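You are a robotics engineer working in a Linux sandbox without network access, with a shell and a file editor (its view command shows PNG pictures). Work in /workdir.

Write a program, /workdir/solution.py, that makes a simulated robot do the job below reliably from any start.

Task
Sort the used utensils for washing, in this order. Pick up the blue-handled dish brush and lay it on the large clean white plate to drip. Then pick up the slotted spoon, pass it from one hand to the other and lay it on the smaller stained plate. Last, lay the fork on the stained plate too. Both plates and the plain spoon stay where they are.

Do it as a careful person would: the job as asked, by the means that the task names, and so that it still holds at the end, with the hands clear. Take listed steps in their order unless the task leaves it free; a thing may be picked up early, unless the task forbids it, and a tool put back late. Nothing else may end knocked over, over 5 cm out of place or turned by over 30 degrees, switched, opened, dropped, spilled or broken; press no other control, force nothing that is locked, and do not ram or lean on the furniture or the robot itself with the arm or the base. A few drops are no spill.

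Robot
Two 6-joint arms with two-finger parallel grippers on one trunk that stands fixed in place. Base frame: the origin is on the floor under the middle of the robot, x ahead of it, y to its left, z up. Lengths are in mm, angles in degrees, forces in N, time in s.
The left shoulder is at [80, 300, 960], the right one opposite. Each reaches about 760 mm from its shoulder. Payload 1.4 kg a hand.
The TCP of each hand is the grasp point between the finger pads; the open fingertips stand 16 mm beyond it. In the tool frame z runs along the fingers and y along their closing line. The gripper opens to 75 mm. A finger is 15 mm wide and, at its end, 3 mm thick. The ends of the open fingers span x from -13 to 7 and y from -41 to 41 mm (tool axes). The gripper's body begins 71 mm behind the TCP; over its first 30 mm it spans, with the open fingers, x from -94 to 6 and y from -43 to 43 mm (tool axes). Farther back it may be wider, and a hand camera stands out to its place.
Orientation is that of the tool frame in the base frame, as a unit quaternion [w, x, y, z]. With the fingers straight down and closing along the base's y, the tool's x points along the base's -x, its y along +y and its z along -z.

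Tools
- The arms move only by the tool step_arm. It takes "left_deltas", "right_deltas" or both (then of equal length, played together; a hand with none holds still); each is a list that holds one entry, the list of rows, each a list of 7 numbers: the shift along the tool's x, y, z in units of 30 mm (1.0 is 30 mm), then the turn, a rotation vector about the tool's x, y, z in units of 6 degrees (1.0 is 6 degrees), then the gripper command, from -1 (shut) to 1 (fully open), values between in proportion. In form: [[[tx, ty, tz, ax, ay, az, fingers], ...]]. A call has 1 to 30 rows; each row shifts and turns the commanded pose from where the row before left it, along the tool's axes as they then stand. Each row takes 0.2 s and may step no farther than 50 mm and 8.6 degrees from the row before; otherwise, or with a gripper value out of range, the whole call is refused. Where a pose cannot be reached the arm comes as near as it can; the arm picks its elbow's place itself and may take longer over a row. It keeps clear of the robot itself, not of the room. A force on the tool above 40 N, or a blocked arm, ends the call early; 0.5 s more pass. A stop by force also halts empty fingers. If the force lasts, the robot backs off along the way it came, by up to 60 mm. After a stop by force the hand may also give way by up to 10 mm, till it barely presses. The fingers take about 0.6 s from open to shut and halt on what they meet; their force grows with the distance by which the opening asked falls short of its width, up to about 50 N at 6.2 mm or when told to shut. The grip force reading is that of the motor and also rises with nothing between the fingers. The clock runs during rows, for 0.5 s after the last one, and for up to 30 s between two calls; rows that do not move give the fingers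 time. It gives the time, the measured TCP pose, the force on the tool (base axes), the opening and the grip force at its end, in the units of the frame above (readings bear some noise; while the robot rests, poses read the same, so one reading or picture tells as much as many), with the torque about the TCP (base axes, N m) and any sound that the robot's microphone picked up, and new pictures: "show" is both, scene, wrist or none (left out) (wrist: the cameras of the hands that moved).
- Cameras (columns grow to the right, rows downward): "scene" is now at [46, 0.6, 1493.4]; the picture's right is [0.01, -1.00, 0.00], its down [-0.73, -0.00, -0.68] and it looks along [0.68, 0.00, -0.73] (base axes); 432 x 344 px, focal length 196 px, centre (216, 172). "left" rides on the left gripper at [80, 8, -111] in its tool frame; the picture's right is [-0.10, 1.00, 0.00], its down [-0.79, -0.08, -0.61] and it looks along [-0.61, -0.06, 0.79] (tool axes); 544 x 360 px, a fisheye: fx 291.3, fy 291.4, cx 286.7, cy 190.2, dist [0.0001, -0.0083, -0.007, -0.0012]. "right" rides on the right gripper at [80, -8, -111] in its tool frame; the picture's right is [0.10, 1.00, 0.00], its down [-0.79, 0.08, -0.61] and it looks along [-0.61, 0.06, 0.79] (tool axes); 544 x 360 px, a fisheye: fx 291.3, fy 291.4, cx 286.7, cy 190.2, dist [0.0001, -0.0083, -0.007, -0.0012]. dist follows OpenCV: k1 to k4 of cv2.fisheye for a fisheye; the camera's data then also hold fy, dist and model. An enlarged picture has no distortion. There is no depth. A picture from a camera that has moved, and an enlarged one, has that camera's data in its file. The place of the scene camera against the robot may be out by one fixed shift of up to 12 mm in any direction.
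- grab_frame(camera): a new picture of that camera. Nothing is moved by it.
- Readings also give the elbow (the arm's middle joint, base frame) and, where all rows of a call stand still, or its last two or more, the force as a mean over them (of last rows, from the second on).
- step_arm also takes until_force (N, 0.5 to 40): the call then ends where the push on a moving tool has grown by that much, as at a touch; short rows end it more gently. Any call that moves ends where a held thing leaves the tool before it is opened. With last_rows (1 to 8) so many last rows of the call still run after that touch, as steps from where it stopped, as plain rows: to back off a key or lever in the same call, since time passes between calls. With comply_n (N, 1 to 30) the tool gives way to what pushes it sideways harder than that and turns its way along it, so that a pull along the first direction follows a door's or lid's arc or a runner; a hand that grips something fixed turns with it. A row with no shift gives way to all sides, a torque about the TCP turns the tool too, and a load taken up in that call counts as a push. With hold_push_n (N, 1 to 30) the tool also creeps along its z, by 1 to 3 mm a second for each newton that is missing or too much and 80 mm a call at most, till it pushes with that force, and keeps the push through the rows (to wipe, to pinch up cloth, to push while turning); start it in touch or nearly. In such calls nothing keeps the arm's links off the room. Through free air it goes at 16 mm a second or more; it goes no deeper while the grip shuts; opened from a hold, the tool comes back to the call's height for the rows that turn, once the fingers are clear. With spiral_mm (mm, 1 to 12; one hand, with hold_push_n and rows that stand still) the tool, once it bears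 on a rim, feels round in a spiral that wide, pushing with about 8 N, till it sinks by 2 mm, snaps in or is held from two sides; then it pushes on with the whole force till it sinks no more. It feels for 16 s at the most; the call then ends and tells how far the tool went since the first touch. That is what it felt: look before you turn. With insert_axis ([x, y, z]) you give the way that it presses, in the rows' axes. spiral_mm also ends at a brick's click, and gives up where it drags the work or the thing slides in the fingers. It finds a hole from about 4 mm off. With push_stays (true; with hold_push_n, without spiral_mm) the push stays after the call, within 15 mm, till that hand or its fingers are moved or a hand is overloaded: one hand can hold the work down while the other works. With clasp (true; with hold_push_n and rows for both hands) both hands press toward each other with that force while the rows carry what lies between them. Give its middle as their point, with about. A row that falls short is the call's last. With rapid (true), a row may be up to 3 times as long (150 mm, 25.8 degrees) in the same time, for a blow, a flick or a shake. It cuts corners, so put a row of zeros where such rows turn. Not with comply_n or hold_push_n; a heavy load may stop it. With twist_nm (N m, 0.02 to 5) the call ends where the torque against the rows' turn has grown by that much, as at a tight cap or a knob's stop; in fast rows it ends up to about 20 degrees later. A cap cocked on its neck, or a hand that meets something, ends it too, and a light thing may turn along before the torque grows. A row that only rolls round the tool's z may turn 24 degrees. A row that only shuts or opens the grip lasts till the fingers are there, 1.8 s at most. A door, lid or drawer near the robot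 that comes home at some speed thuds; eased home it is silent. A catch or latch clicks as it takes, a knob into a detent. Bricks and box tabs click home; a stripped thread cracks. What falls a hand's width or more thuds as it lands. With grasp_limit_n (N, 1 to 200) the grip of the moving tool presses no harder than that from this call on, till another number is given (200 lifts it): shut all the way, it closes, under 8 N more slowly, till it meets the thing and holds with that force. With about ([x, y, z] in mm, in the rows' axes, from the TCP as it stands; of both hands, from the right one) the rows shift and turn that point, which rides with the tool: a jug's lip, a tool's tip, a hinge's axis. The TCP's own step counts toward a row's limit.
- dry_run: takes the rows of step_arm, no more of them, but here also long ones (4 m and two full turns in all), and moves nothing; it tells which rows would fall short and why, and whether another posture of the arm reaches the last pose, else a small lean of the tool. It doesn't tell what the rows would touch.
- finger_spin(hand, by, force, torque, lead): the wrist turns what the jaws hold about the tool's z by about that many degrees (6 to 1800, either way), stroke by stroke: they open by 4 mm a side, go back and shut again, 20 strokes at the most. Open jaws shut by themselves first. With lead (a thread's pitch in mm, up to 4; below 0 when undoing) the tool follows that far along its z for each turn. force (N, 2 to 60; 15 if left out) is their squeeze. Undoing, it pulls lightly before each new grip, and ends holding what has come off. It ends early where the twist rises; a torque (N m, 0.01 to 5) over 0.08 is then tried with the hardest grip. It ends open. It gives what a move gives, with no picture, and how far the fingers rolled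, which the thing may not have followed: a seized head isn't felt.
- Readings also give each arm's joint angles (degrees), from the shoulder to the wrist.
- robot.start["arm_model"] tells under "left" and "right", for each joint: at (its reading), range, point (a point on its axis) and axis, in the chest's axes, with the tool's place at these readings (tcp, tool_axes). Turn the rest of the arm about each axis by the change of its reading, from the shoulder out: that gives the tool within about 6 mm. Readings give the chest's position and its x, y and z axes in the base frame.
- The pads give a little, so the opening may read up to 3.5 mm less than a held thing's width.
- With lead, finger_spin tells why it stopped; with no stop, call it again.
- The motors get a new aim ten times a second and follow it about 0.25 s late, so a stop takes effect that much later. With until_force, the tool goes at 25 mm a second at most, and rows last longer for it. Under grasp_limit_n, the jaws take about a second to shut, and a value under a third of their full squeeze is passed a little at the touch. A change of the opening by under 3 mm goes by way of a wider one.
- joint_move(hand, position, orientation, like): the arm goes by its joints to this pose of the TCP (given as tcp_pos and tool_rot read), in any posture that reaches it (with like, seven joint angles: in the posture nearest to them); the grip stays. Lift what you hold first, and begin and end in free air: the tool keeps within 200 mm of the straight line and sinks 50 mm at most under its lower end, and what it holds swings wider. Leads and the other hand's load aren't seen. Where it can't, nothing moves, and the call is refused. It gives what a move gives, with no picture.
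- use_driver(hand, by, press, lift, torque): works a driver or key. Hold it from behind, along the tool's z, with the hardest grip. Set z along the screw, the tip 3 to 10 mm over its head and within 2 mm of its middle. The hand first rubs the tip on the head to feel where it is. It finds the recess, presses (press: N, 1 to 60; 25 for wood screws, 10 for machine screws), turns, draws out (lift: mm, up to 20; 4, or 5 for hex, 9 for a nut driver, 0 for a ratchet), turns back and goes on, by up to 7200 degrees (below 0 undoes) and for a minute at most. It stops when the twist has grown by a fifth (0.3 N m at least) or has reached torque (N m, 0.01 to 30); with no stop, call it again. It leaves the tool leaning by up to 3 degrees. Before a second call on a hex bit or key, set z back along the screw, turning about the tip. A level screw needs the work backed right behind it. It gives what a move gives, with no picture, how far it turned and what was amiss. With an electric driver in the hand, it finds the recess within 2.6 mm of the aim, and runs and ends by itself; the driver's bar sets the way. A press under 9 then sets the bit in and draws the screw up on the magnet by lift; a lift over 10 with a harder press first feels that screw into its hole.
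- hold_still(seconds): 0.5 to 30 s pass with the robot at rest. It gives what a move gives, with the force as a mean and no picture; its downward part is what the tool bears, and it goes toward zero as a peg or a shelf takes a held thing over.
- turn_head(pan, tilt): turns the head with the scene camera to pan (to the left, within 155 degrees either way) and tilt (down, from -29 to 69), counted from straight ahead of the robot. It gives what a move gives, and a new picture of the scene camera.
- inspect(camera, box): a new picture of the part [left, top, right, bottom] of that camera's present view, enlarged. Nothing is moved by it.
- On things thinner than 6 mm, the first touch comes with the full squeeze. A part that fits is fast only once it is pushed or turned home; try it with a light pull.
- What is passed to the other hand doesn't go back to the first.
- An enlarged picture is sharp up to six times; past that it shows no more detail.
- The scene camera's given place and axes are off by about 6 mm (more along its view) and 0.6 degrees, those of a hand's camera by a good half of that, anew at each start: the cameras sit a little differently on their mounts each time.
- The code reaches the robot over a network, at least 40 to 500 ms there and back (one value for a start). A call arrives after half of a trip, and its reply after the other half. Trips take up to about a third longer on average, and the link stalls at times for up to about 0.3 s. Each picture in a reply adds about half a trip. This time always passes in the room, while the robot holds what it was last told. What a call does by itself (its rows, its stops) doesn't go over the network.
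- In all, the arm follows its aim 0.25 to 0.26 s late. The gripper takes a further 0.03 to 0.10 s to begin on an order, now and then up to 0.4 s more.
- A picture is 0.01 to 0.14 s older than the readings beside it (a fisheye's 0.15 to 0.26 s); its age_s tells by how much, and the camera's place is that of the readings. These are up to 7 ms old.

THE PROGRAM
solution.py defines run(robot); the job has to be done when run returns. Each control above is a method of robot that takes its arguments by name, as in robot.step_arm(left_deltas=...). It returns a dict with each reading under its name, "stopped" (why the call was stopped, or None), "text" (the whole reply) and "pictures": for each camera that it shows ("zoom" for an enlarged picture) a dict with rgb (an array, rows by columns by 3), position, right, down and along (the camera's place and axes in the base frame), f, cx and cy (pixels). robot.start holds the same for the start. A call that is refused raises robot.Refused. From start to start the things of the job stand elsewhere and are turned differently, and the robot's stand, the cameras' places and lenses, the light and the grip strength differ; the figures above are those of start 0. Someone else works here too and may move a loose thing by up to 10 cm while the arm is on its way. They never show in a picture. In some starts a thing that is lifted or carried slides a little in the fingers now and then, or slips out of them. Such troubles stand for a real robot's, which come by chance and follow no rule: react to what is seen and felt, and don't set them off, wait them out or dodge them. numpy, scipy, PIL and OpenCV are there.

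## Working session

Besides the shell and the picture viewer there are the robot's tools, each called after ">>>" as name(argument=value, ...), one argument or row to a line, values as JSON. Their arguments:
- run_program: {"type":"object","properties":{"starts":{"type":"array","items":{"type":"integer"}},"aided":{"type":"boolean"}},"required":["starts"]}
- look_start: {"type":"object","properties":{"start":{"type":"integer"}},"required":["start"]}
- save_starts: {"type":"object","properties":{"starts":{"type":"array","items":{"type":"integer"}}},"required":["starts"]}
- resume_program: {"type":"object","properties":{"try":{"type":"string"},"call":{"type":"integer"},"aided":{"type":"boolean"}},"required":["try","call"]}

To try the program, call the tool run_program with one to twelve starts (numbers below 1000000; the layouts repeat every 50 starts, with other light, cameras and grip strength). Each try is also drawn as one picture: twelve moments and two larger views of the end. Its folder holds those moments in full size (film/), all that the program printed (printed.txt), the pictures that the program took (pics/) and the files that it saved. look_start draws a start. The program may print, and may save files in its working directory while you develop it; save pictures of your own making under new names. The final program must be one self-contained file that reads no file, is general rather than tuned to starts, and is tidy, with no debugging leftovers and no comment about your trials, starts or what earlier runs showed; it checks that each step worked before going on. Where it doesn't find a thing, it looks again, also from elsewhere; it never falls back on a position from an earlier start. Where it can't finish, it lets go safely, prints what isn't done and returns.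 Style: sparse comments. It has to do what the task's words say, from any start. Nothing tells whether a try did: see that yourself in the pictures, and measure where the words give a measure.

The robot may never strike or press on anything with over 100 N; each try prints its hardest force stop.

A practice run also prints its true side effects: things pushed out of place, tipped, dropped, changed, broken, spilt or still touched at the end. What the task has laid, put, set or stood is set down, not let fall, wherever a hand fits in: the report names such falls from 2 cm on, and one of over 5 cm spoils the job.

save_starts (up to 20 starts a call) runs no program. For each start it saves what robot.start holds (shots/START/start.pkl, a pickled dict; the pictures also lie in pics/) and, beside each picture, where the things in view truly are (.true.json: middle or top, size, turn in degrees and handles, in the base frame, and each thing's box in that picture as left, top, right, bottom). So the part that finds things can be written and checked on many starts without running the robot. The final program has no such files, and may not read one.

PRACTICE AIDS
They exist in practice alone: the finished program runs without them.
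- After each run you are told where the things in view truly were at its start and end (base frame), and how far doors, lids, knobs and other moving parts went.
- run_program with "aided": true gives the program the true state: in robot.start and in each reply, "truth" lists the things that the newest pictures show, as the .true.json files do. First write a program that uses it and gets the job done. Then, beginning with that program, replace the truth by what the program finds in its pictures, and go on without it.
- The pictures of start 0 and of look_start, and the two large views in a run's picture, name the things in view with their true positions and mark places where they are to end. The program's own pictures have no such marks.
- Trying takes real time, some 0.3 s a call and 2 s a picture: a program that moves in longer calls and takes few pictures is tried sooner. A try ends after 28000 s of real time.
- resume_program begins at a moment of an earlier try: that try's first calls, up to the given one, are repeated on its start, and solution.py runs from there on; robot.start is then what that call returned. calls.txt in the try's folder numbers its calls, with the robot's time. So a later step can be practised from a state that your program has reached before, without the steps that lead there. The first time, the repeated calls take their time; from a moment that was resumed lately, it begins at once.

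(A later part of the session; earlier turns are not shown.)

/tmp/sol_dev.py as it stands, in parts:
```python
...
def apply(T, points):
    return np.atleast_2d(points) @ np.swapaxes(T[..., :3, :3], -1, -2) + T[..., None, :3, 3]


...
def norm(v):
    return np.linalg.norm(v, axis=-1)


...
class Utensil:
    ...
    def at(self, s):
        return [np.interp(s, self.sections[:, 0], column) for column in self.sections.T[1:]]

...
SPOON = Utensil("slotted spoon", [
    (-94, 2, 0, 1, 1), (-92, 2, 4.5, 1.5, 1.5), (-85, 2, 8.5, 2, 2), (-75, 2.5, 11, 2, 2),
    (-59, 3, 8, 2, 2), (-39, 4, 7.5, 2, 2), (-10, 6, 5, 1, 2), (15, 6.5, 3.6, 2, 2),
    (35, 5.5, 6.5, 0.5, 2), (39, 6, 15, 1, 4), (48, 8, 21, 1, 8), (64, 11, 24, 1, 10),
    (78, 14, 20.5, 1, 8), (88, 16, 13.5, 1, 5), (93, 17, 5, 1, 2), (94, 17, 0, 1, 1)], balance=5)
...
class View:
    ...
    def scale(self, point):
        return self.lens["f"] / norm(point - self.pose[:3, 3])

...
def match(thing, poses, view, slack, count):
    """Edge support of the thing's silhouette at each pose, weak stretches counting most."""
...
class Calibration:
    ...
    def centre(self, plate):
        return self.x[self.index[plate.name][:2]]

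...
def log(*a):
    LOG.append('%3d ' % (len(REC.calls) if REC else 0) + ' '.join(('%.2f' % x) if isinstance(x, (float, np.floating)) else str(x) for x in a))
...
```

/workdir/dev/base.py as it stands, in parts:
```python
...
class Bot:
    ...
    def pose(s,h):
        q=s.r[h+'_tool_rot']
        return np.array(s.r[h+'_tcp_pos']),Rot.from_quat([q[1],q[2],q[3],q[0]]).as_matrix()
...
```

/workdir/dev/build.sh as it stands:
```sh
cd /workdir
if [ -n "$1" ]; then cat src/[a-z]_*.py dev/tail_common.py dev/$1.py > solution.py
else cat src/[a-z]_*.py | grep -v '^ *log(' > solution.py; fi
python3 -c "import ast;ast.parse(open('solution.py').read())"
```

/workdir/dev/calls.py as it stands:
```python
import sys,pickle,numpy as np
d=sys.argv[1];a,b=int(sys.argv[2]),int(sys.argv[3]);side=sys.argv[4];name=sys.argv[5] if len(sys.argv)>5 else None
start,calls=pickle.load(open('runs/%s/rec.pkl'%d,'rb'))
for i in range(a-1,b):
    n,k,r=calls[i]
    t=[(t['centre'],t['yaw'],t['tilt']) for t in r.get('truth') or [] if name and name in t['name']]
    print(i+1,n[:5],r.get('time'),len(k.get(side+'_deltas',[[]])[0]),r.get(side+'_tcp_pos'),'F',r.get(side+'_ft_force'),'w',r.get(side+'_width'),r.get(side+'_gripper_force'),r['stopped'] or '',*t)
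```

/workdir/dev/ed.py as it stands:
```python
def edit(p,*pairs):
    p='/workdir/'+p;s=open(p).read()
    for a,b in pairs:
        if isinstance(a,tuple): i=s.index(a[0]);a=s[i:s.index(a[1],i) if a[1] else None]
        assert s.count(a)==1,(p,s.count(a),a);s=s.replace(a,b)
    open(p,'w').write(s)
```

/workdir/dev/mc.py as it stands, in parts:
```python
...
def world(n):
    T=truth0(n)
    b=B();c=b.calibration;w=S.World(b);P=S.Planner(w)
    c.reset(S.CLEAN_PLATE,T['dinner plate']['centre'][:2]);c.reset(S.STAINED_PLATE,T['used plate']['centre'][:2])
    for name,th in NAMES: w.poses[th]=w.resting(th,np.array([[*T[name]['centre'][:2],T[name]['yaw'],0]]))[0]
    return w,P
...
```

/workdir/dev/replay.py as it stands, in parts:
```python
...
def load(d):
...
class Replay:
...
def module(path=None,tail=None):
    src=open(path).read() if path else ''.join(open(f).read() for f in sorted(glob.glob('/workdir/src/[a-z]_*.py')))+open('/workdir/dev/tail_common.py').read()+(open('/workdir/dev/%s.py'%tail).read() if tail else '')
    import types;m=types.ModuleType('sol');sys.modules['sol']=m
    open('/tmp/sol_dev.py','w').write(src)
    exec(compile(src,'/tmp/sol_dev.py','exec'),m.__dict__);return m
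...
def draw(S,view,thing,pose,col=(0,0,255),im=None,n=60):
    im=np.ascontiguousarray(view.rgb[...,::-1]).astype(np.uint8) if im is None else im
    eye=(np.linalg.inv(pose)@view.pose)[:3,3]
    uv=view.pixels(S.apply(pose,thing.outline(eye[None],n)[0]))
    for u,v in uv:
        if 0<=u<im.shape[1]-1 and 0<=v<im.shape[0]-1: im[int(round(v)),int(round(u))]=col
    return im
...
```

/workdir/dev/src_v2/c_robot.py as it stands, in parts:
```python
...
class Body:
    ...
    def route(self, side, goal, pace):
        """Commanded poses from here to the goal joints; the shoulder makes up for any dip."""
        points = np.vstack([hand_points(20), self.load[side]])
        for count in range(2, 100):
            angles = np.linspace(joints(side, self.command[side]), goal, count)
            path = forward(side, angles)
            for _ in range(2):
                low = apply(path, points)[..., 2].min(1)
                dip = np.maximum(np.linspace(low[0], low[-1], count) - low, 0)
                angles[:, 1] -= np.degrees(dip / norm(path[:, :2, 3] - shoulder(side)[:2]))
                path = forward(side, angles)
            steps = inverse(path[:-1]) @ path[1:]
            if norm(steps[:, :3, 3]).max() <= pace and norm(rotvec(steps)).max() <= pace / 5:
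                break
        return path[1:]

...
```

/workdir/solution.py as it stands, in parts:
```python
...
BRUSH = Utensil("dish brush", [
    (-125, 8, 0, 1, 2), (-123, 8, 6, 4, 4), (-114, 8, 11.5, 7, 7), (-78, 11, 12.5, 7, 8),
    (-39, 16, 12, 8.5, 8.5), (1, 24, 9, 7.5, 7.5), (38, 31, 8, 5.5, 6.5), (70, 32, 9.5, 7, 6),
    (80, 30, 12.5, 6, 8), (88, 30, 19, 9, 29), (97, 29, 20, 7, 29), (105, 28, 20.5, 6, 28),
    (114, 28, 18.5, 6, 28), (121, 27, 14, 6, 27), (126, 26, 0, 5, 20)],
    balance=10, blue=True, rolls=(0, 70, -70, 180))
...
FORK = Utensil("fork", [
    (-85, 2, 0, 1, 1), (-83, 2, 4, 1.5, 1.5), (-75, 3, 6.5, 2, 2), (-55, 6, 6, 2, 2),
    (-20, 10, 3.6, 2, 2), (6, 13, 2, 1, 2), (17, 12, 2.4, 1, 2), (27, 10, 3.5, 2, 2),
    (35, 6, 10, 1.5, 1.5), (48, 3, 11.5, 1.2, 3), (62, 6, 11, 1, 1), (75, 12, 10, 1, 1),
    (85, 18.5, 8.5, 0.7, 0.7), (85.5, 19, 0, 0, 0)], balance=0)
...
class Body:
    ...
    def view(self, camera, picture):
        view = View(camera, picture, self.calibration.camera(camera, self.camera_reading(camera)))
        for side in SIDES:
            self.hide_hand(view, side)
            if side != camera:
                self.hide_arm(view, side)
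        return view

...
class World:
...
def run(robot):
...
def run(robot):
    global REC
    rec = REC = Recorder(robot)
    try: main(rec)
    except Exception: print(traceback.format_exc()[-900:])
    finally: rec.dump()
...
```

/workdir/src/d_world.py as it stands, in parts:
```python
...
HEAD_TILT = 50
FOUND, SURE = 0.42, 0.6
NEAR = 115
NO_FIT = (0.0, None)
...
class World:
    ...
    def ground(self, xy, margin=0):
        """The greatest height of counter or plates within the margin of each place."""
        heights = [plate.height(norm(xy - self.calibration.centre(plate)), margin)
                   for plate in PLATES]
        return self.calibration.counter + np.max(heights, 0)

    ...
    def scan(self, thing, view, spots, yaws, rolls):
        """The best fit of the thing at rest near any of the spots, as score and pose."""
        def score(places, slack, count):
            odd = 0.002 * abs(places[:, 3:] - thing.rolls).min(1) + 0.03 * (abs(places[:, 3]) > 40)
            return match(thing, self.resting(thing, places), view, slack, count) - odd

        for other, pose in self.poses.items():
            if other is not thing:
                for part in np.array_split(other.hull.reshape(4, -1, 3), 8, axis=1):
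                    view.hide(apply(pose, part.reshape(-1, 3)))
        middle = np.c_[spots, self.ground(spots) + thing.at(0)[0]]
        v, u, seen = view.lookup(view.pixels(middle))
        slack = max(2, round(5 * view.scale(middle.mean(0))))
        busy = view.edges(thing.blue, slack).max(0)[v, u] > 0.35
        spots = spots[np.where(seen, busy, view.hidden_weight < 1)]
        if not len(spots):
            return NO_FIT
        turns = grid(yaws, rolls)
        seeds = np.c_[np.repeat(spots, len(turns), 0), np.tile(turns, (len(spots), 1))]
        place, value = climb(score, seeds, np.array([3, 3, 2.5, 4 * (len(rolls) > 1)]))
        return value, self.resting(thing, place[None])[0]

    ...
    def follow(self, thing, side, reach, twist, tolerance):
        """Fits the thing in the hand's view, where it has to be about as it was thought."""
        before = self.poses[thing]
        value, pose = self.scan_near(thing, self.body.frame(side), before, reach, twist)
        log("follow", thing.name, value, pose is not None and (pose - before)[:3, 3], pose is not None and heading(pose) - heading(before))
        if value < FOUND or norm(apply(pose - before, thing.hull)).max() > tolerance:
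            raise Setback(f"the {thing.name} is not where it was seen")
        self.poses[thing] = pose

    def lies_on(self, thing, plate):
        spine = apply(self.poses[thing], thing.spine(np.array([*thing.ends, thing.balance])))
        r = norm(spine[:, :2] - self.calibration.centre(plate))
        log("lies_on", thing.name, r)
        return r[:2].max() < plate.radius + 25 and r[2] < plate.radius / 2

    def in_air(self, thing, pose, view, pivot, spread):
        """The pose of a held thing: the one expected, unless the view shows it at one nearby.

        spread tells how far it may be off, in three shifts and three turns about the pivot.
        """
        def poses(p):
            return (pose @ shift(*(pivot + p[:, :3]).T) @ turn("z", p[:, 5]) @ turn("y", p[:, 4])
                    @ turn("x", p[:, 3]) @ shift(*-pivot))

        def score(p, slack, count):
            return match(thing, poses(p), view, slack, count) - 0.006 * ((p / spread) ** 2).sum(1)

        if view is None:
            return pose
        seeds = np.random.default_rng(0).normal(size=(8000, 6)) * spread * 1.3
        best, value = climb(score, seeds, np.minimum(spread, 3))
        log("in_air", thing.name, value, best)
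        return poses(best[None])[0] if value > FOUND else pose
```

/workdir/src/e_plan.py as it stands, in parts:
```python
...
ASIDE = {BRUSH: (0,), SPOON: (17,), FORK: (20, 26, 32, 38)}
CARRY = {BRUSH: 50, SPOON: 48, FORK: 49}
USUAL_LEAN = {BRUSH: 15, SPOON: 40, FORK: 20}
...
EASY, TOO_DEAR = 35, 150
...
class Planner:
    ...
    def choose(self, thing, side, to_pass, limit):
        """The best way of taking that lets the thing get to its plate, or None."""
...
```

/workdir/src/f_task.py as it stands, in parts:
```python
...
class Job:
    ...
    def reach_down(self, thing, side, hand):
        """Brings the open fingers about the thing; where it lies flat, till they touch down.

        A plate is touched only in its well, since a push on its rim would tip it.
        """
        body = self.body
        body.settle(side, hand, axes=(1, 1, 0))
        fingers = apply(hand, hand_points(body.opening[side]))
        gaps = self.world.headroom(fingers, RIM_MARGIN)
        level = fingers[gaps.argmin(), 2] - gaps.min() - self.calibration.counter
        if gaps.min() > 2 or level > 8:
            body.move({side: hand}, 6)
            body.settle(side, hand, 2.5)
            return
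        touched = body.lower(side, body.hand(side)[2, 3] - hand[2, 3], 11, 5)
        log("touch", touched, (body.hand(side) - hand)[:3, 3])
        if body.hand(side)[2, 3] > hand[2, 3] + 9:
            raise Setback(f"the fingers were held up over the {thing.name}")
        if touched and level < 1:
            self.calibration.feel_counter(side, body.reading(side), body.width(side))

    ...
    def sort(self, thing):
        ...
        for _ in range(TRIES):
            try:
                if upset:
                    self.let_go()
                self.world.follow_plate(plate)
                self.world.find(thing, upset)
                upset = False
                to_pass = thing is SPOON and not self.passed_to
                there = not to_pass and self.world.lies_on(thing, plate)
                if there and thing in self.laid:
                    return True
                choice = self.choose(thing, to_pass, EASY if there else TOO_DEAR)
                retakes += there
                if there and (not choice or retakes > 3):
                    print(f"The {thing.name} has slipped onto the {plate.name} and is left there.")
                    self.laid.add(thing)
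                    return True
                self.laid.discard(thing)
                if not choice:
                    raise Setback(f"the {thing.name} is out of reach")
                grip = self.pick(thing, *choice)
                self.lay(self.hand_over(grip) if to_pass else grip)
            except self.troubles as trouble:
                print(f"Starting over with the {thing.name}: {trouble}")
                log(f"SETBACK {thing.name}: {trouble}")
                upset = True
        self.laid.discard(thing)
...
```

```bash
cd /workdir; python3 dev/calls.py 019_start1 53 64 right brush; sed -n 55,66p runs/019_start1/calls.txt | cut -c1-200; ls runs/019_start1/film; python3 - <<'E'
import pickle
s,c=pickle.load(open('runs/019_start1/rec.pkl','rb'))
for i in (58,59,60): print(i+1,c[i][2]['text'][:700],'\n', [t for t in c[i][2]['truth'] if 'brush' in t['name']])
s,c=pickle.load(open('runs/019_start17/rec.pkl','rb'))
last={}
for i,(n,k,r) in enumerate(c):
    for t in r.get('truth') or []:
        if t['name'] in('dinner plate',):
            v=(tuple(t['centre']),t['yaw'],t['tilt'])
            if last.get(t['name'])!=v: print(i+1,n,v,r.get('right_tcp_pos'),r.get('right_ft_force'),r.get('right_width')); last[t['name']]=v
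E
```

```text
53 grab_ None 0 None F None w None None  ([616.0, -130.0, 888.0], 0.0, 0)
54 step_ 68.6 3 [622.4, -126.5, 915.0] F [-6.9, -2.1, -1.8] w 44.1 0.0  ([616.0, -130.0, 888.0], 0.0, 0)
55 step_ 70.2 5 [620.3, -127.4, 892.7] F [8.1, 2.5, 3.0] w 44.1 0.1  ([616.0, -130.0, 888.0], 0.0, 0)
56 step_ 71.4 3 [620.2, -128.2, 892.9] F [-0.5, 0.3, -0.5] w 44.1 0.2  ([616.0, -130.0, 888.0], 0.0, 0)
57 step_ 72.5 3 [623.4, -126.9, 904.1] F [-7.7, -3.4, -0.8] w 44.1 0.1  ([616.0, -130.0, 888.0], 0.0, 0)
58 step_ 73.7 3 [620.5, -128.7, 893.7] F [3.9, 1.7, 0.7] w 44.1 0.0  ([616.0, -130.0, 888.0], 0.0, 0)
59 step_ 75.7 5 [620.9, -128.9, 896.6] F [-3.7, -0.7, 0.0] w 17.1 57.9  ([616.0, -130.0, 888.0], 0.0, 0)
60 step_ 77.8 8 [613.9, -130.6, 945.3] F [-9.3, -2.4, -2.5] w 16.7 57.5  ([606.0, -133.0, 919.0], 0.0, 11)
61 step_ 81.0 13 [569.1, -338.5, 936.3] F [6.6, 0.5, 0.8] w 16.7 57.8  ([562.0, -334.0, 911.0], -4.0, 11)
62 step_ 82.6 5 [568.8, -339.3, 935.9] F [5.3, 0.4, -0.2] w 28.3 0.1  ([561.0, -332.0, 895.0], -3.0, 6)
63 step_ 84.4 5 [567.5, -340.0, 939.2] F [6.0, 0.2, -0.5] w 0.0 44.2  ([561.0, -332.0, 895.0], -3.0, 6)
64 step_ 86.1 5 [567.5, -340.5, 939.2] F [2.4, 0.1, 0.1] w 20.0 0.1  ([561.0, -332.0, 895.0], -3.0, 6)
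55 70.2 s step_arm
56 71.4 s step_arm
57 72.5 s step_arm
58 73.7 s step_arm
59 75.7 s step_arm
60 77.8 s step_arm
61 81.0 s step_arm
62 82.6 s step_arm
63 84.4 s step_arm
64 86.1 s step_arm
65 87.5 s step_arm
66 89.7 s step_arm
00_0s.png
01_24s.png
02_47s.png
03_81s.png
04_107s.png
05_135s.png
06_177s.png
07_229s.png
08_288s.png
09_379s.png
10_470s.png
11_570s.png
59 time: 75.7
left_tcp_pos: [176.1, 550.2, 1059.3]
left_tool_rot: [0.107, -0.533, 0.837, 0.067]
left_ft_force: [1.0, 1.6, 1.4]
left_mean force: [0.67, 1.34, 1.14]
left_ft_torque: [-0.01, 0.04, -0.04]
left_width: 74.8
left_gripper_force: 0.0
left_joint angles: [-65.1, -0.3, 0.0, 85.8, 79.9, 89.9, -0.2]
left_elbow: [66.6, 317.5, 1221.3]
right_tcp_pos: [620.9, -128.9, 896.6]
right_tool_rot: [0.3, -0.005, 0.954, 0.008]
right_ft_force: [-3.7, -0.7, 0.0]
right_mean force: [-2.93, -0.17, 0.11]
right_ft_torque: [-0.02, -0.03, -0.02]
right_width: 17.1
right_gripper_force: 57.9
right_joint angles: [18.5, 55.0, 0.0, 46.9, 44.3, 99.5, 15.0]
right_elbow: [286.3, -228.0, 1113.1]
right joints allow a turn abo 
 [{'name': 'dish brush', 'centre': [616.0, -130.0, 888.0], 'size': [250.0, 50.0, 39.0], 'yaw': 0.0, 'tilt': 0, 'foot_top_z': [868.0, 907.0], 'handles': [[551.0, -131.0, 881.0]]}]
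60 time: 77.8
left_tcp_pos: [176.1, 550.2, 1059.3]
left_tool_rot: [0.107, -0.533, 0.837, 0.067]
left_ft_force: [0.6, 2.1, 1.0]
left_mean force: [0.79, 1.49, 0.89]
left_ft_torque: [-0.03, 0.0, -0.03]
left_width: 74.8
left_gripper_force: 0.1
left_joint angles: [-65.1, -0.3, 0.0, 85.8, 79.9, 89.9, -0.2]
left_elbow: [66.6, 317.5, 1221.3]
right_tcp_pos: [613.9, -130.6, 945.3]
right_tool_rot: [0.297, -0.006, 0.955, 0.007]
right_ft_force: [-9.3, -2.4, -2.5]
right_mean force: [-12.45, -4.48, -4.36]
right_ft_torque: [0.03, -0.04, -0.01]
right_width: 16.7
right_gripper_force: 57.5
right_joint angles: [18.6, 55.3, 0.0, 35.0, 56.2, 99.5, 15.1]
right_elbow: [286.9, -221.7, 1111.8]
right joints allow a turn  
 [{'name': 'dish brush', 'centre': [606.0, -133.0, 919.0], 'size': [250.0, 50.0, 39.0], 'yaw': 0.0, 'tilt': 11, 'foot_top_z': [875.0, 963.0], 'handles': [[541.0, -134.0, 925.0]]}]
61 time: 81.0
left_tcp_pos: [176.1, 550.1, 1059.3]
left_tool_rot: [0.108, -0.533, 0.837, 0.068]
left_ft_force: [0.5, 1.3, 1.2]
left_ft_torque: [-0.04, 0.01, -0.03]
left_width: 74.8
left_gripper_force: 0.1
left_joint angles: [-65.1, -0.3, 0.0, 85.8, 79.9, 89.9, -0.2]
left_elbow: [66.6, 317.5, 1221.3]
right_tcp_pos: [569.1, -338.5, 936.3]
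right_tool_rot: [0.296, 0.027, 0.955, -0.005]
right_ft_force: [6.6, 0.5, 0.8]
right_ft_torque: [0.04, 0.08, -0.01]
right_width: 16.7
right_gripper_force: 57.8
right_joint angles: [-4.6, 32.1, 0.0, 77.2, 36.3, 88.9, -1.0]
right_elbow: [221.4, -315.1, 1183.1]
right joints allow a turn about the tool's z of: [120.0, -120.0]
chest position: [0.0, -0.0, 960.0]
chest  
 [{'name': 'dish brush', 'centre': [562.0, -334.0, 911.0], 'size': [250.0, 50.0, 39.0], 'yaw': -4.0, 'tilt': 11, 'foot_top_z': [867.0, 954.0], 'handles': [[497.0, -330.0, 916.0]]}]
1 step_arm ((444.0, -293.0, 880.0), -99.0, 0) [177.6, -550.2, 1058.3] [0.0, -0.4, -0.9] 75.2
48 step_arm ((492.0, -256.0, 880.0), -99.0, 0) [420.8, -80.6, 946.2] [-5.0, -3.2, -1.0] 44.1
```

```bash
cd /workdir; cat > dev/droop.py <<'E'
import sys,glob,pickle,re,numpy as np
R={}
for pat in sys.argv[1:]:
  for d in sorted(glob.glob('runs/%s_*'%pat),key=lambda d:int(d.split('start')[1])):
    try: s,c=pickle.load(open(d+'/rec.pkl','rb'));L=open(d+'/log.txt').read().split('\n')
    except Exception: continue
    def tr(n,name):
        for t in c[n-1][2].get('truth') or []:
            if t['name']==name: return t
    cur=None
    for l in L:
        m=re.match(r'\s*(\d+) choose (dish brush|slotted spoon|fork) (\w+) \[(.*)\]',l)
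        if m: cur=(m[2],m[3],[float(x) for x in m[4].split()]);holds=0;continue
        m=re.match(r'\s*(\d+) hold (\w+) ([\d.]+) ([\d.]+)',l)
        if m and cur:
            holds+=1;n=int(m[1])
            if holds==1: t0=tr(n,cur[0])
            if holds==2 and float(m[3])>2:
                a=tr(n,cur[0]);b=tr(n+1,cur[0])
                if a and b and t0 and t0['tilt']<2: R.setdefault(cur[0],[]).append((d[5:],n,cur[2][0],cur[2][1],cur[2][2],float(m[3])-float(m[4]),a['tilt'],a['foot_top_z'][0]-868,b['tilt'],b['foot_top_z'][0]-868))
for k,v in R.items():
    print(k,len(v),'tilt',np.percentile([x[6] for x in v],[50,80,95,100]),'foot lift',np.percentile([x[7] for x in v],[0,5,20,50,100]),'foot after',np.percentile([x[9] for x in v],[0,5,20,50,100]))
    for x in sorted(v,key=lambda x:min(x[7],x[9]))[:9]: print('   %s @%d st %d flip %d lean %d dw %.1f | tilt %d foot %d | tilt %d foot %d'%x)
E
python3 dev/droop.py 012 013 016 017 018 019
```

```text
dish brush 27 tilt [ 1.  1.  2. 11.] foot lift [ 7.  42.3 46.  50.  56. ] foot after [-1.   7.2 35.  40.  58. ]
   019_start1 @60 st 0 flip 0 lean 33 dw -1.4 | tilt 11 foot 7 | tilt 11 foot -1
   017_start67 @58 st 0 flip 180 lean 15 dw 1.8 | tilt 1 foot 51 | tilt 0 foot 0
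   019_start1 @104 st 20 flip 0 lean 15 dw -1.1 | tilt 1 foot 42 | tilt 2 foot 24
   016_start25 @62 st -20 flip 0 lean 36 dw -0.1 | tilt 1 foot 47 | tilt 3 foot 31
   017_start80 @60 st 0 flip 0 lean 36 dw -0.3 | tilt 0 foot 50 | tilt 2 foot 34
   016_start35 @61 st 0 flip 0 lean 36 dw 1.1 | tilt 2 foot 46 | tilt 2 foot 35
   017_start73 @59 st 0 flip 0 lean 36 dw -0.4 | tilt 0 foot 47 | tilt 1 foot 35
   017_start81 @57 st 0 flip 180 lean 24 dw 1.6 | tilt 1 foot 43 | tilt 2 foot 37
   018_start1 @60 st 0 flip 0 lean 33 dw -1.0 | tilt 0 foot 50 | tilt 2 foot 37
slotted spoon 44 tilt [2.  2.4 3.  3. ] foot lift [32.   34.15 36.   40.   49.  ] foot after [17.  23.6 32.  38.  46. ]
   019_start1 @134 st -42 flip 0 lean 39 dw -0.1 | tilt 2 foot 36 | tilt 12 foot 17
   018_start1 @125 st -42 flip 0 lean 39 dw 0.0 | tilt 1 foot 38 | tilt 9 foot 19
   019_start36 @134 st 14 flip 180 lean 39 dw 0.7 | tilt 0 foot 47 | tilt 9 foot 23
   017_start73 @92 st -42 flip 0 lean 42 dw -0.2 | tilt 1 foot 40 | tilt 4 foot 27
   017_start74 @163 st 14 flip 180 lean 42 dw 0.9 | tilt 0 foot 44 | tilt 3 foot 30
   017_start82 @95 st -42 flip 0 lean 39 dw -0.1 | tilt 1 foot 46 | tilt 4 foot 30
   018_start22 @132 st -42 flip 0 lean 39 dw -0.1 | tilt 3 foot 35 | tilt 10 foot 31
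   019_start9 @193 st 14 flip 180 lean 36 dw 0.6 | tilt 0 foot 47 | tilt 2 foot 31
   016_start35 @100 st -42 flip 0 lean 45 dw 0.5 | tilt 3 foot 32 | tilt 4 foot 39
fork 31 tilt [1. 2. 2. 2.] foot lift [41.  44.5 47.  52.  60. ] foot after [10.  40.5 46.  55.  62. ]
   019_start1 @314 st 28 flip 180 lean 18 dw -3.3 | tilt 2 foot 44 | tilt 11 foot 10
   017_start82 @152 st -25 flip 0 lean 42 dw 0.2 | tilt 0 foot 58 | tilt 6 foot 39
   019_start26 @280 st -40 flip 180 lean 21 dw -1.9 | tilt 1 foot 41 | tilt 1 foot 53
   019_start1 @286 st -25 flip 180 lean 24 dw 0.9 | tilt 1 foot 48 | tilt 2 foot 42
   016_start35 @147 st -25 flip 0 lean 27 dw 1.1 | tilt 1 foot 60 | tilt 5 foot 43
   019_start4 @263 st -25 flip 0 lean 21 dw -0.6 | tilt 2 foot 45 | tilt 3 foot 51
   019_start33 @288 st -25 flip 0 lean 21 dw 0.6 | tilt 2 foot 46 | tilt 6 foot 45
   017_start63 @183 st -25 flip 0 lean 21 dw 0.6 | tilt 1 foot 52 | tilt 5 foot 46
   017_start83 @147 st -25 flip 0 lean 21 dw 0.9 | tilt 2 foot 57 | tilt 5 foot 46
```

```bash
cd /workdir; cat > dev/slides.py <<'E'
import sys,glob,pickle,numpy as np
from scipy.spatial.transform import Rotation as Ro
np.set_printoptions(precision=0,suppress=True,linewidth=170)
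tot={}
for pat in sys.argv[1:]:
  for d in sorted(glob.glob('runs/%s_*'%pat),key=lambda d:int(d.split('start')[1])):
    try: s,c=pickle.load(open(d+'/rec.pkl','rb'))
    except Exception: continue
    prev={}
    for i,(n,k,r) in enumerate(c):
        if n!='step_arm': continue
        for side in ('left','right'):
            w=r[side+'_width'];g=r[side+'_gripper_force']
            if not(w>2 and g>30): prev.pop(side,None);continue
            q=r[side+'_tool_rot'];R=Ro.from_quat([*q[1:],q[0]]).as_matrix();p=np.array(r[side+'_tcp_pos'])
            T=[t for t in r.get('truth') or [] if t['name'] in('dish brush','slotted spoon','fork') and np.linalg.norm(t['centre']-p)<110 and t.get('handles')]
            if side in prev: T=[t for t in T if t['name']==prev[side][0]]
            if not T: continue
            t=min(T,key=lambda t:np.linalg.norm(np.array(t['handles'][0])/2+np.array(t['centre'])/2-p))
            P=(np.array([t['centre'],t['handles'][0]])-p)@R
            if side in prev:
                _,P0,t0,w0,p0=prev[side];D=(P-P0)@R.T
                u0=P0[0]-P0[1];u=P[0]-P[1];ang=np.degrees(np.arccos(min(1,u@u0/np.linalg.norm(u)/np.linalg.norm(u0))))
                if np.abs(D).max()>7.5 or ang>6: print(d[5:],i+1,side[0],t['name'][:5],'centre',D[0],'handle',D[1],'ang %.0f'%ang,'w %.1f>%.1f'%(w0,w),'hand way',p-p0,'foot',t['foot_top_z'][0]-868)
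            prev[side]=(t['name'],P,t,w,p)
E
python3 dev/slides.py 012 013 016 017 018 019
```

```text
012_start7 55 r dish  centre [ 1. 14. -1.] handle [ 1. 14. -2.] ang 1 w 19.1>19.1 hand way [  25. -260.   -1.] foot 41.0
013_start25 78 r dish  centre [-4. 10.  3.] handle [-5.  9.  2.] ang 1 w 23.8>23.8 hand way [ -15. -380.  -13.] foot 28.0
013_start26 57 r dish  centre [-0. 14. -0.] handle [ 0. 13. -0.] ang 1 w 19.8>19.8 hand way [  49. -266.    5.] foot 49.0
016_start25 63 r dish  centre [-2.  8.  2.] handle [-2.  8.  1.] ang 1 w 21.0>21.0 hand way [  -5. -326.  -12.] foot 31.0
017_start78 59 r dish  centre [2. 7. 2.] handle [ 2.  8. -0.] ang 1 w 18.7>18.7 hand way [  -4. -230.   -5.] foot 42.0
017_start83 58 r dish  centre [ 2.  9. -0.] handle [ 2.  9. -2.] ang 2 w 20.0>20.0 hand way [ -21. -324.   -8.] foot 41.0
019_start1 60 r dish  centre [ -3.  -1. -18.] handle [-3. -1. -5.] ang 11 w 17.1>16.7 hand way [-7. -2. 49.] foot 7.0
019_start26 59 r dish  centre [-1.  8.  1.] handle [-0.  7.  1.] ang 0 w 19.7>19.7 hand way [  50. -154.    4.] foot 58.0
```

```bash
cd /workdir; cat > dev/fol.py <<'E'
import sys;sys.path.insert(0,'/workdir/dev')
from replay import *
S=module(sys.argv[3]) if len(sys.argv)>3 else module(tail='t_drop')
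want=[int(x) for x in sys.argv[2].split(',')]
r=Replay('runs/'+sys.argv[1],max(want)+1);ims=[]
_sn=S.World.scan_near
def sn(self,thing,view,pose,reach,twist):
    v,p=_sn(self,thing,view,pose,reach,twist)
    if r.n in want:
        print(r.n,view.camera,'before',S.match(thing,pose[None],view,0.8,41),pose[:3,3],'after',v,p[:3,3])
        im=draw(S,view,thing,pose,(0,0,255),n=200);ims.append(cv2.resize(draw(S,view,thing,p,(0,200,0),im,n=200),(816,540)))
    return v,p
S.World.scan_near=sn
try: S.run(r)
except End as e: print(e)
ims+=[ims[0]*0]*(len(ims)%2)
cv2.imwrite('dev/v.png',np.vstack([np.hstack(ims[i:i+2]) for i in range(0,len(ims),2)]))
E
cp solution.py dev/sol_019.py; timeout 550 python3 dev/fol.py 019_start9 86,88,305,314 dev/sol_019.py | grep -v Starting
```

```text
86 right before [0.7] [ 536.2 -344.5  889.4] after 0.8462900227039478 [ 535.6 -345.3  889.3]
88 right before [0.4] [ 535.6 -345.3  889.3] after 0.5300046208166519 [ 564.5 -350.4  877.8]
The dish brush has slipped onto the large plate and is left there.
305 left before [0.2] [527.  233.8 868.7] after 0.4007035694918551 [528.9 232.2 868.6]
314 left before [0.1] [527.3 234.  868.6] after 0.3628975340886933 [532.6 233.  868.5]
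end
```

View /workdir/dev/v.png

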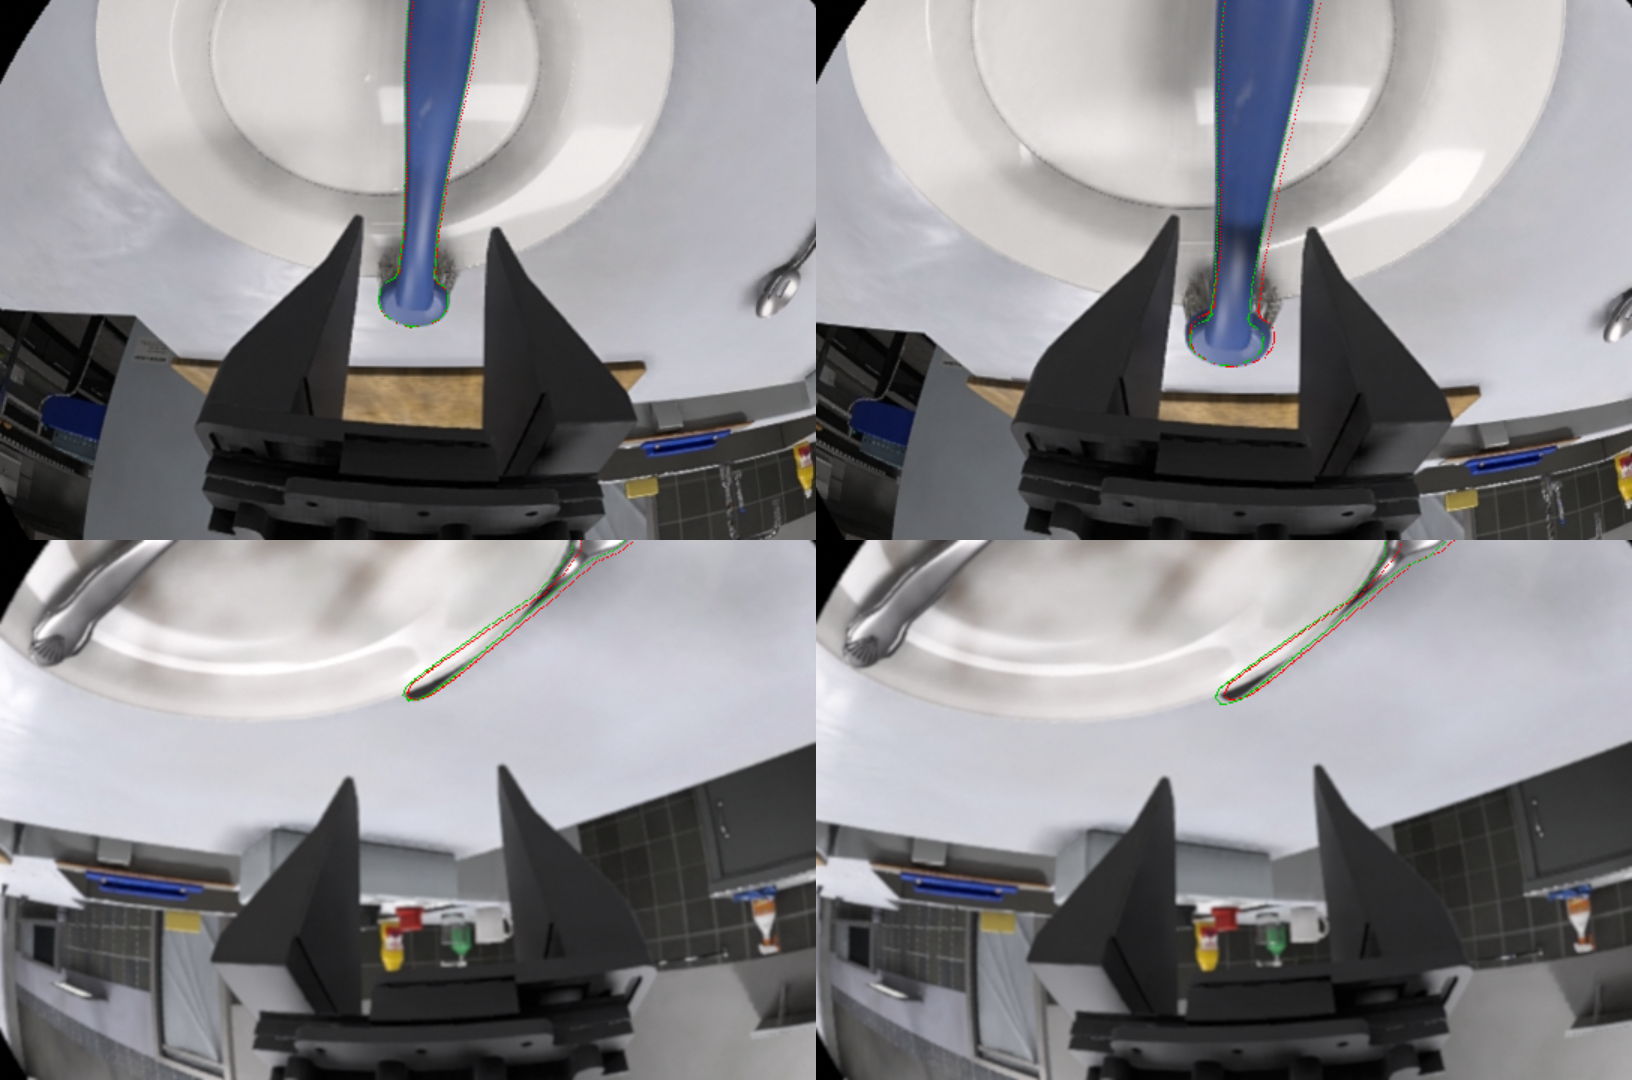

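```bash
cd /workdir/dev; python3 - <<'E'
from ed import edit
edit('src/c_robot.py',
('''        """Commanded poses from here to the goal joints; the shoulder makes up for any dip."""
''','''        """Commanded poses from here to the goal joints; the shoulder lifts a long way to an arc."""
'''),
('''                low = apply(path, points)[..., 2].min(1)
                dip = np.maximum(np.linspace(low[0], low[-1], count) - low, 0)
''','''                trace = apply(path, points)
                low, travel = trace[..., 2].min(1), norm((trace[-1] - trace[0])[:, :2]).max()
                arc = np.clip(travel / 5 - 10, 0, 18) * np.sin(np.linspace(0, np.pi, count))
                dip = np.maximum(np.linspace(low[0], low[-1], count) + arc - low, 0)
'''))
edit('src/d_world.py',
('FOUND, SURE = 0.42, 0.6\n','GLIMPSED, FOUND, SURE = 0.3, 0.42, 0.6\n'),
('''        middle = np.c_[spots, self.ground(spots) + thing.at(0)[0]]
''','''        height, half_width = thing.at(0)[:2]
        middle = np.c_[spots, self.ground(spots) + height]
'''),
('round(5 * view.scale(middle.mean(0)))','round((half_width + 3) * view.scale(middle.mean(0)))'),
('if value < FOUND or norm(apply(pose - before','if value < GLIMPSED or norm(apply(pose - before'),
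(('    def lies_on(self, thing, plate):','    def in_air'),
'''    def off_centre(self, thing, plate):
        """How far the thing lies from the plate's middle, as a share of the radius."""
        spine = apply(self.poses[thing], thing.spine(np.array([*thing.ends, thing.balance])))
        r = norm(spine[:, :2] - self.calibration.centre(plate))
        log("lies_on", thing.name, r)
        return max(r[2], r[:2].max() - thing.ends[1]) / plate.radius

'''))
edit('src/e_plan.py',('BRUSH: 50, SPOON: 48','BRUSH: 70, SPOON: 48'))
edit('src/f_task.py',
('level > 8:','level > 13:'),
(('                there = not to_pass and','                self.laid.discard(thing)\n                if not choice'),
'''                off = np.inf if to_pass else self.world.off_centre(thing, plate)
                if off < 0.5 and thing in self.laid:
                    return True
                choice = self.choose(thing, to_pass, EASY if off < 0.45 else TOO_DEAR)
                retakes += off < 0.7
                if off < 0.7 and (not choice or retakes > 4):
                    print(f"The {thing.name} has slipped onto the {plate.name} and is left there.")
                    self.laid.add(thing)
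                    return True
'''))
E
cd ..; sh dev/build.sh t_drop; cat > dev/t_old.py <<'E'
E
python3 - <<'E'
import sys;sys.path.insert(0,'/workdir/dev')
s=open('/workdir/dev/sol_019.py').read()
s=s.replace('round(5 * view.scale(middle.mean(0)))','round((thing.at(0)[1] + 3) * view.scale(middle.mean(0))) if REC.calls[-1][0]=="grab_frame" and len(REC.calls)==88 else round(5 * view.scale(middle.mean(0)))')
open('/tmp/s19.py','w').write(s)
E
timeout 550 python3 dev/fol.py 019_start9 88 /tmp/s19.py | grep -v Starting; python3 - <<'E'
import sys,time;sys.path.insert(0,'/workdir/dev')
from replay import *
S=module(tail='t_full')
r=Replay('runs/017_start72',58);t=time.time()
try: S.run(r)
except End as e: print(e,time.time()-t)
print('\n'.join(l for l in S.LOG if ' rim ' not in l)[:2500])
E
```

```text
88 right before [0.4] [ 535.6 -345.3  889.3] after 0.8313759811079386 [ 534.9 -347.2  889.1]
end
end 32.209983110427856
 22 survey {'left', 'right'} [] 867.62
 29 find dish brush 0.90 0.00
 37 find slotted spoon 0.82 0.00
 45 find fork 0.79 0.00
 47 find dish brush 0.89 0.00
 47 lies_on dish brush [284.7 297.1 263.3]
 47 choose dish brush right [ 0.  0. 15.  0. 26.] 2.51
 50 follow dish brush 0.85 [ 1.5 -3.8  0.1] 0.56
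 52 follow dish brush 0.82 [-5.5 -2.8  0. ] -0.03
 57 hold right 18.60 18.15
```

```bash
cd /workdir/dev; python3 - <<'E'
from ed import edit
edit('src/d_world.py',
(('        spine = apply(self.poses[thing], thing.spine(np.array([*thing.ends','    def in_air'),
'''        middle = apply(self.poses[thing], thing.spine(thing.balance))[0, :2]
        log("lies_on", thing.name, norm(middle - self.calibration.centre(plate)))
        return norm(middle - self.calibration.centre(plate)) / plate.radius

'''))
E
cd ..; sh dev/build.sh t_drop; python3 - <<'E'
import sys,time;sys.path.insert(0,'/workdir/dev')
from replay import *
S=module(tail='t_full')
print(S.BRUSH.spine(S.BRUSH.balance),S.FORK.spine(S.FORK.balance))
E
cp solution.py dev/sol_020.py
```

```text
[10.   0.  25.7] [ 0.   0.  12.3]
```

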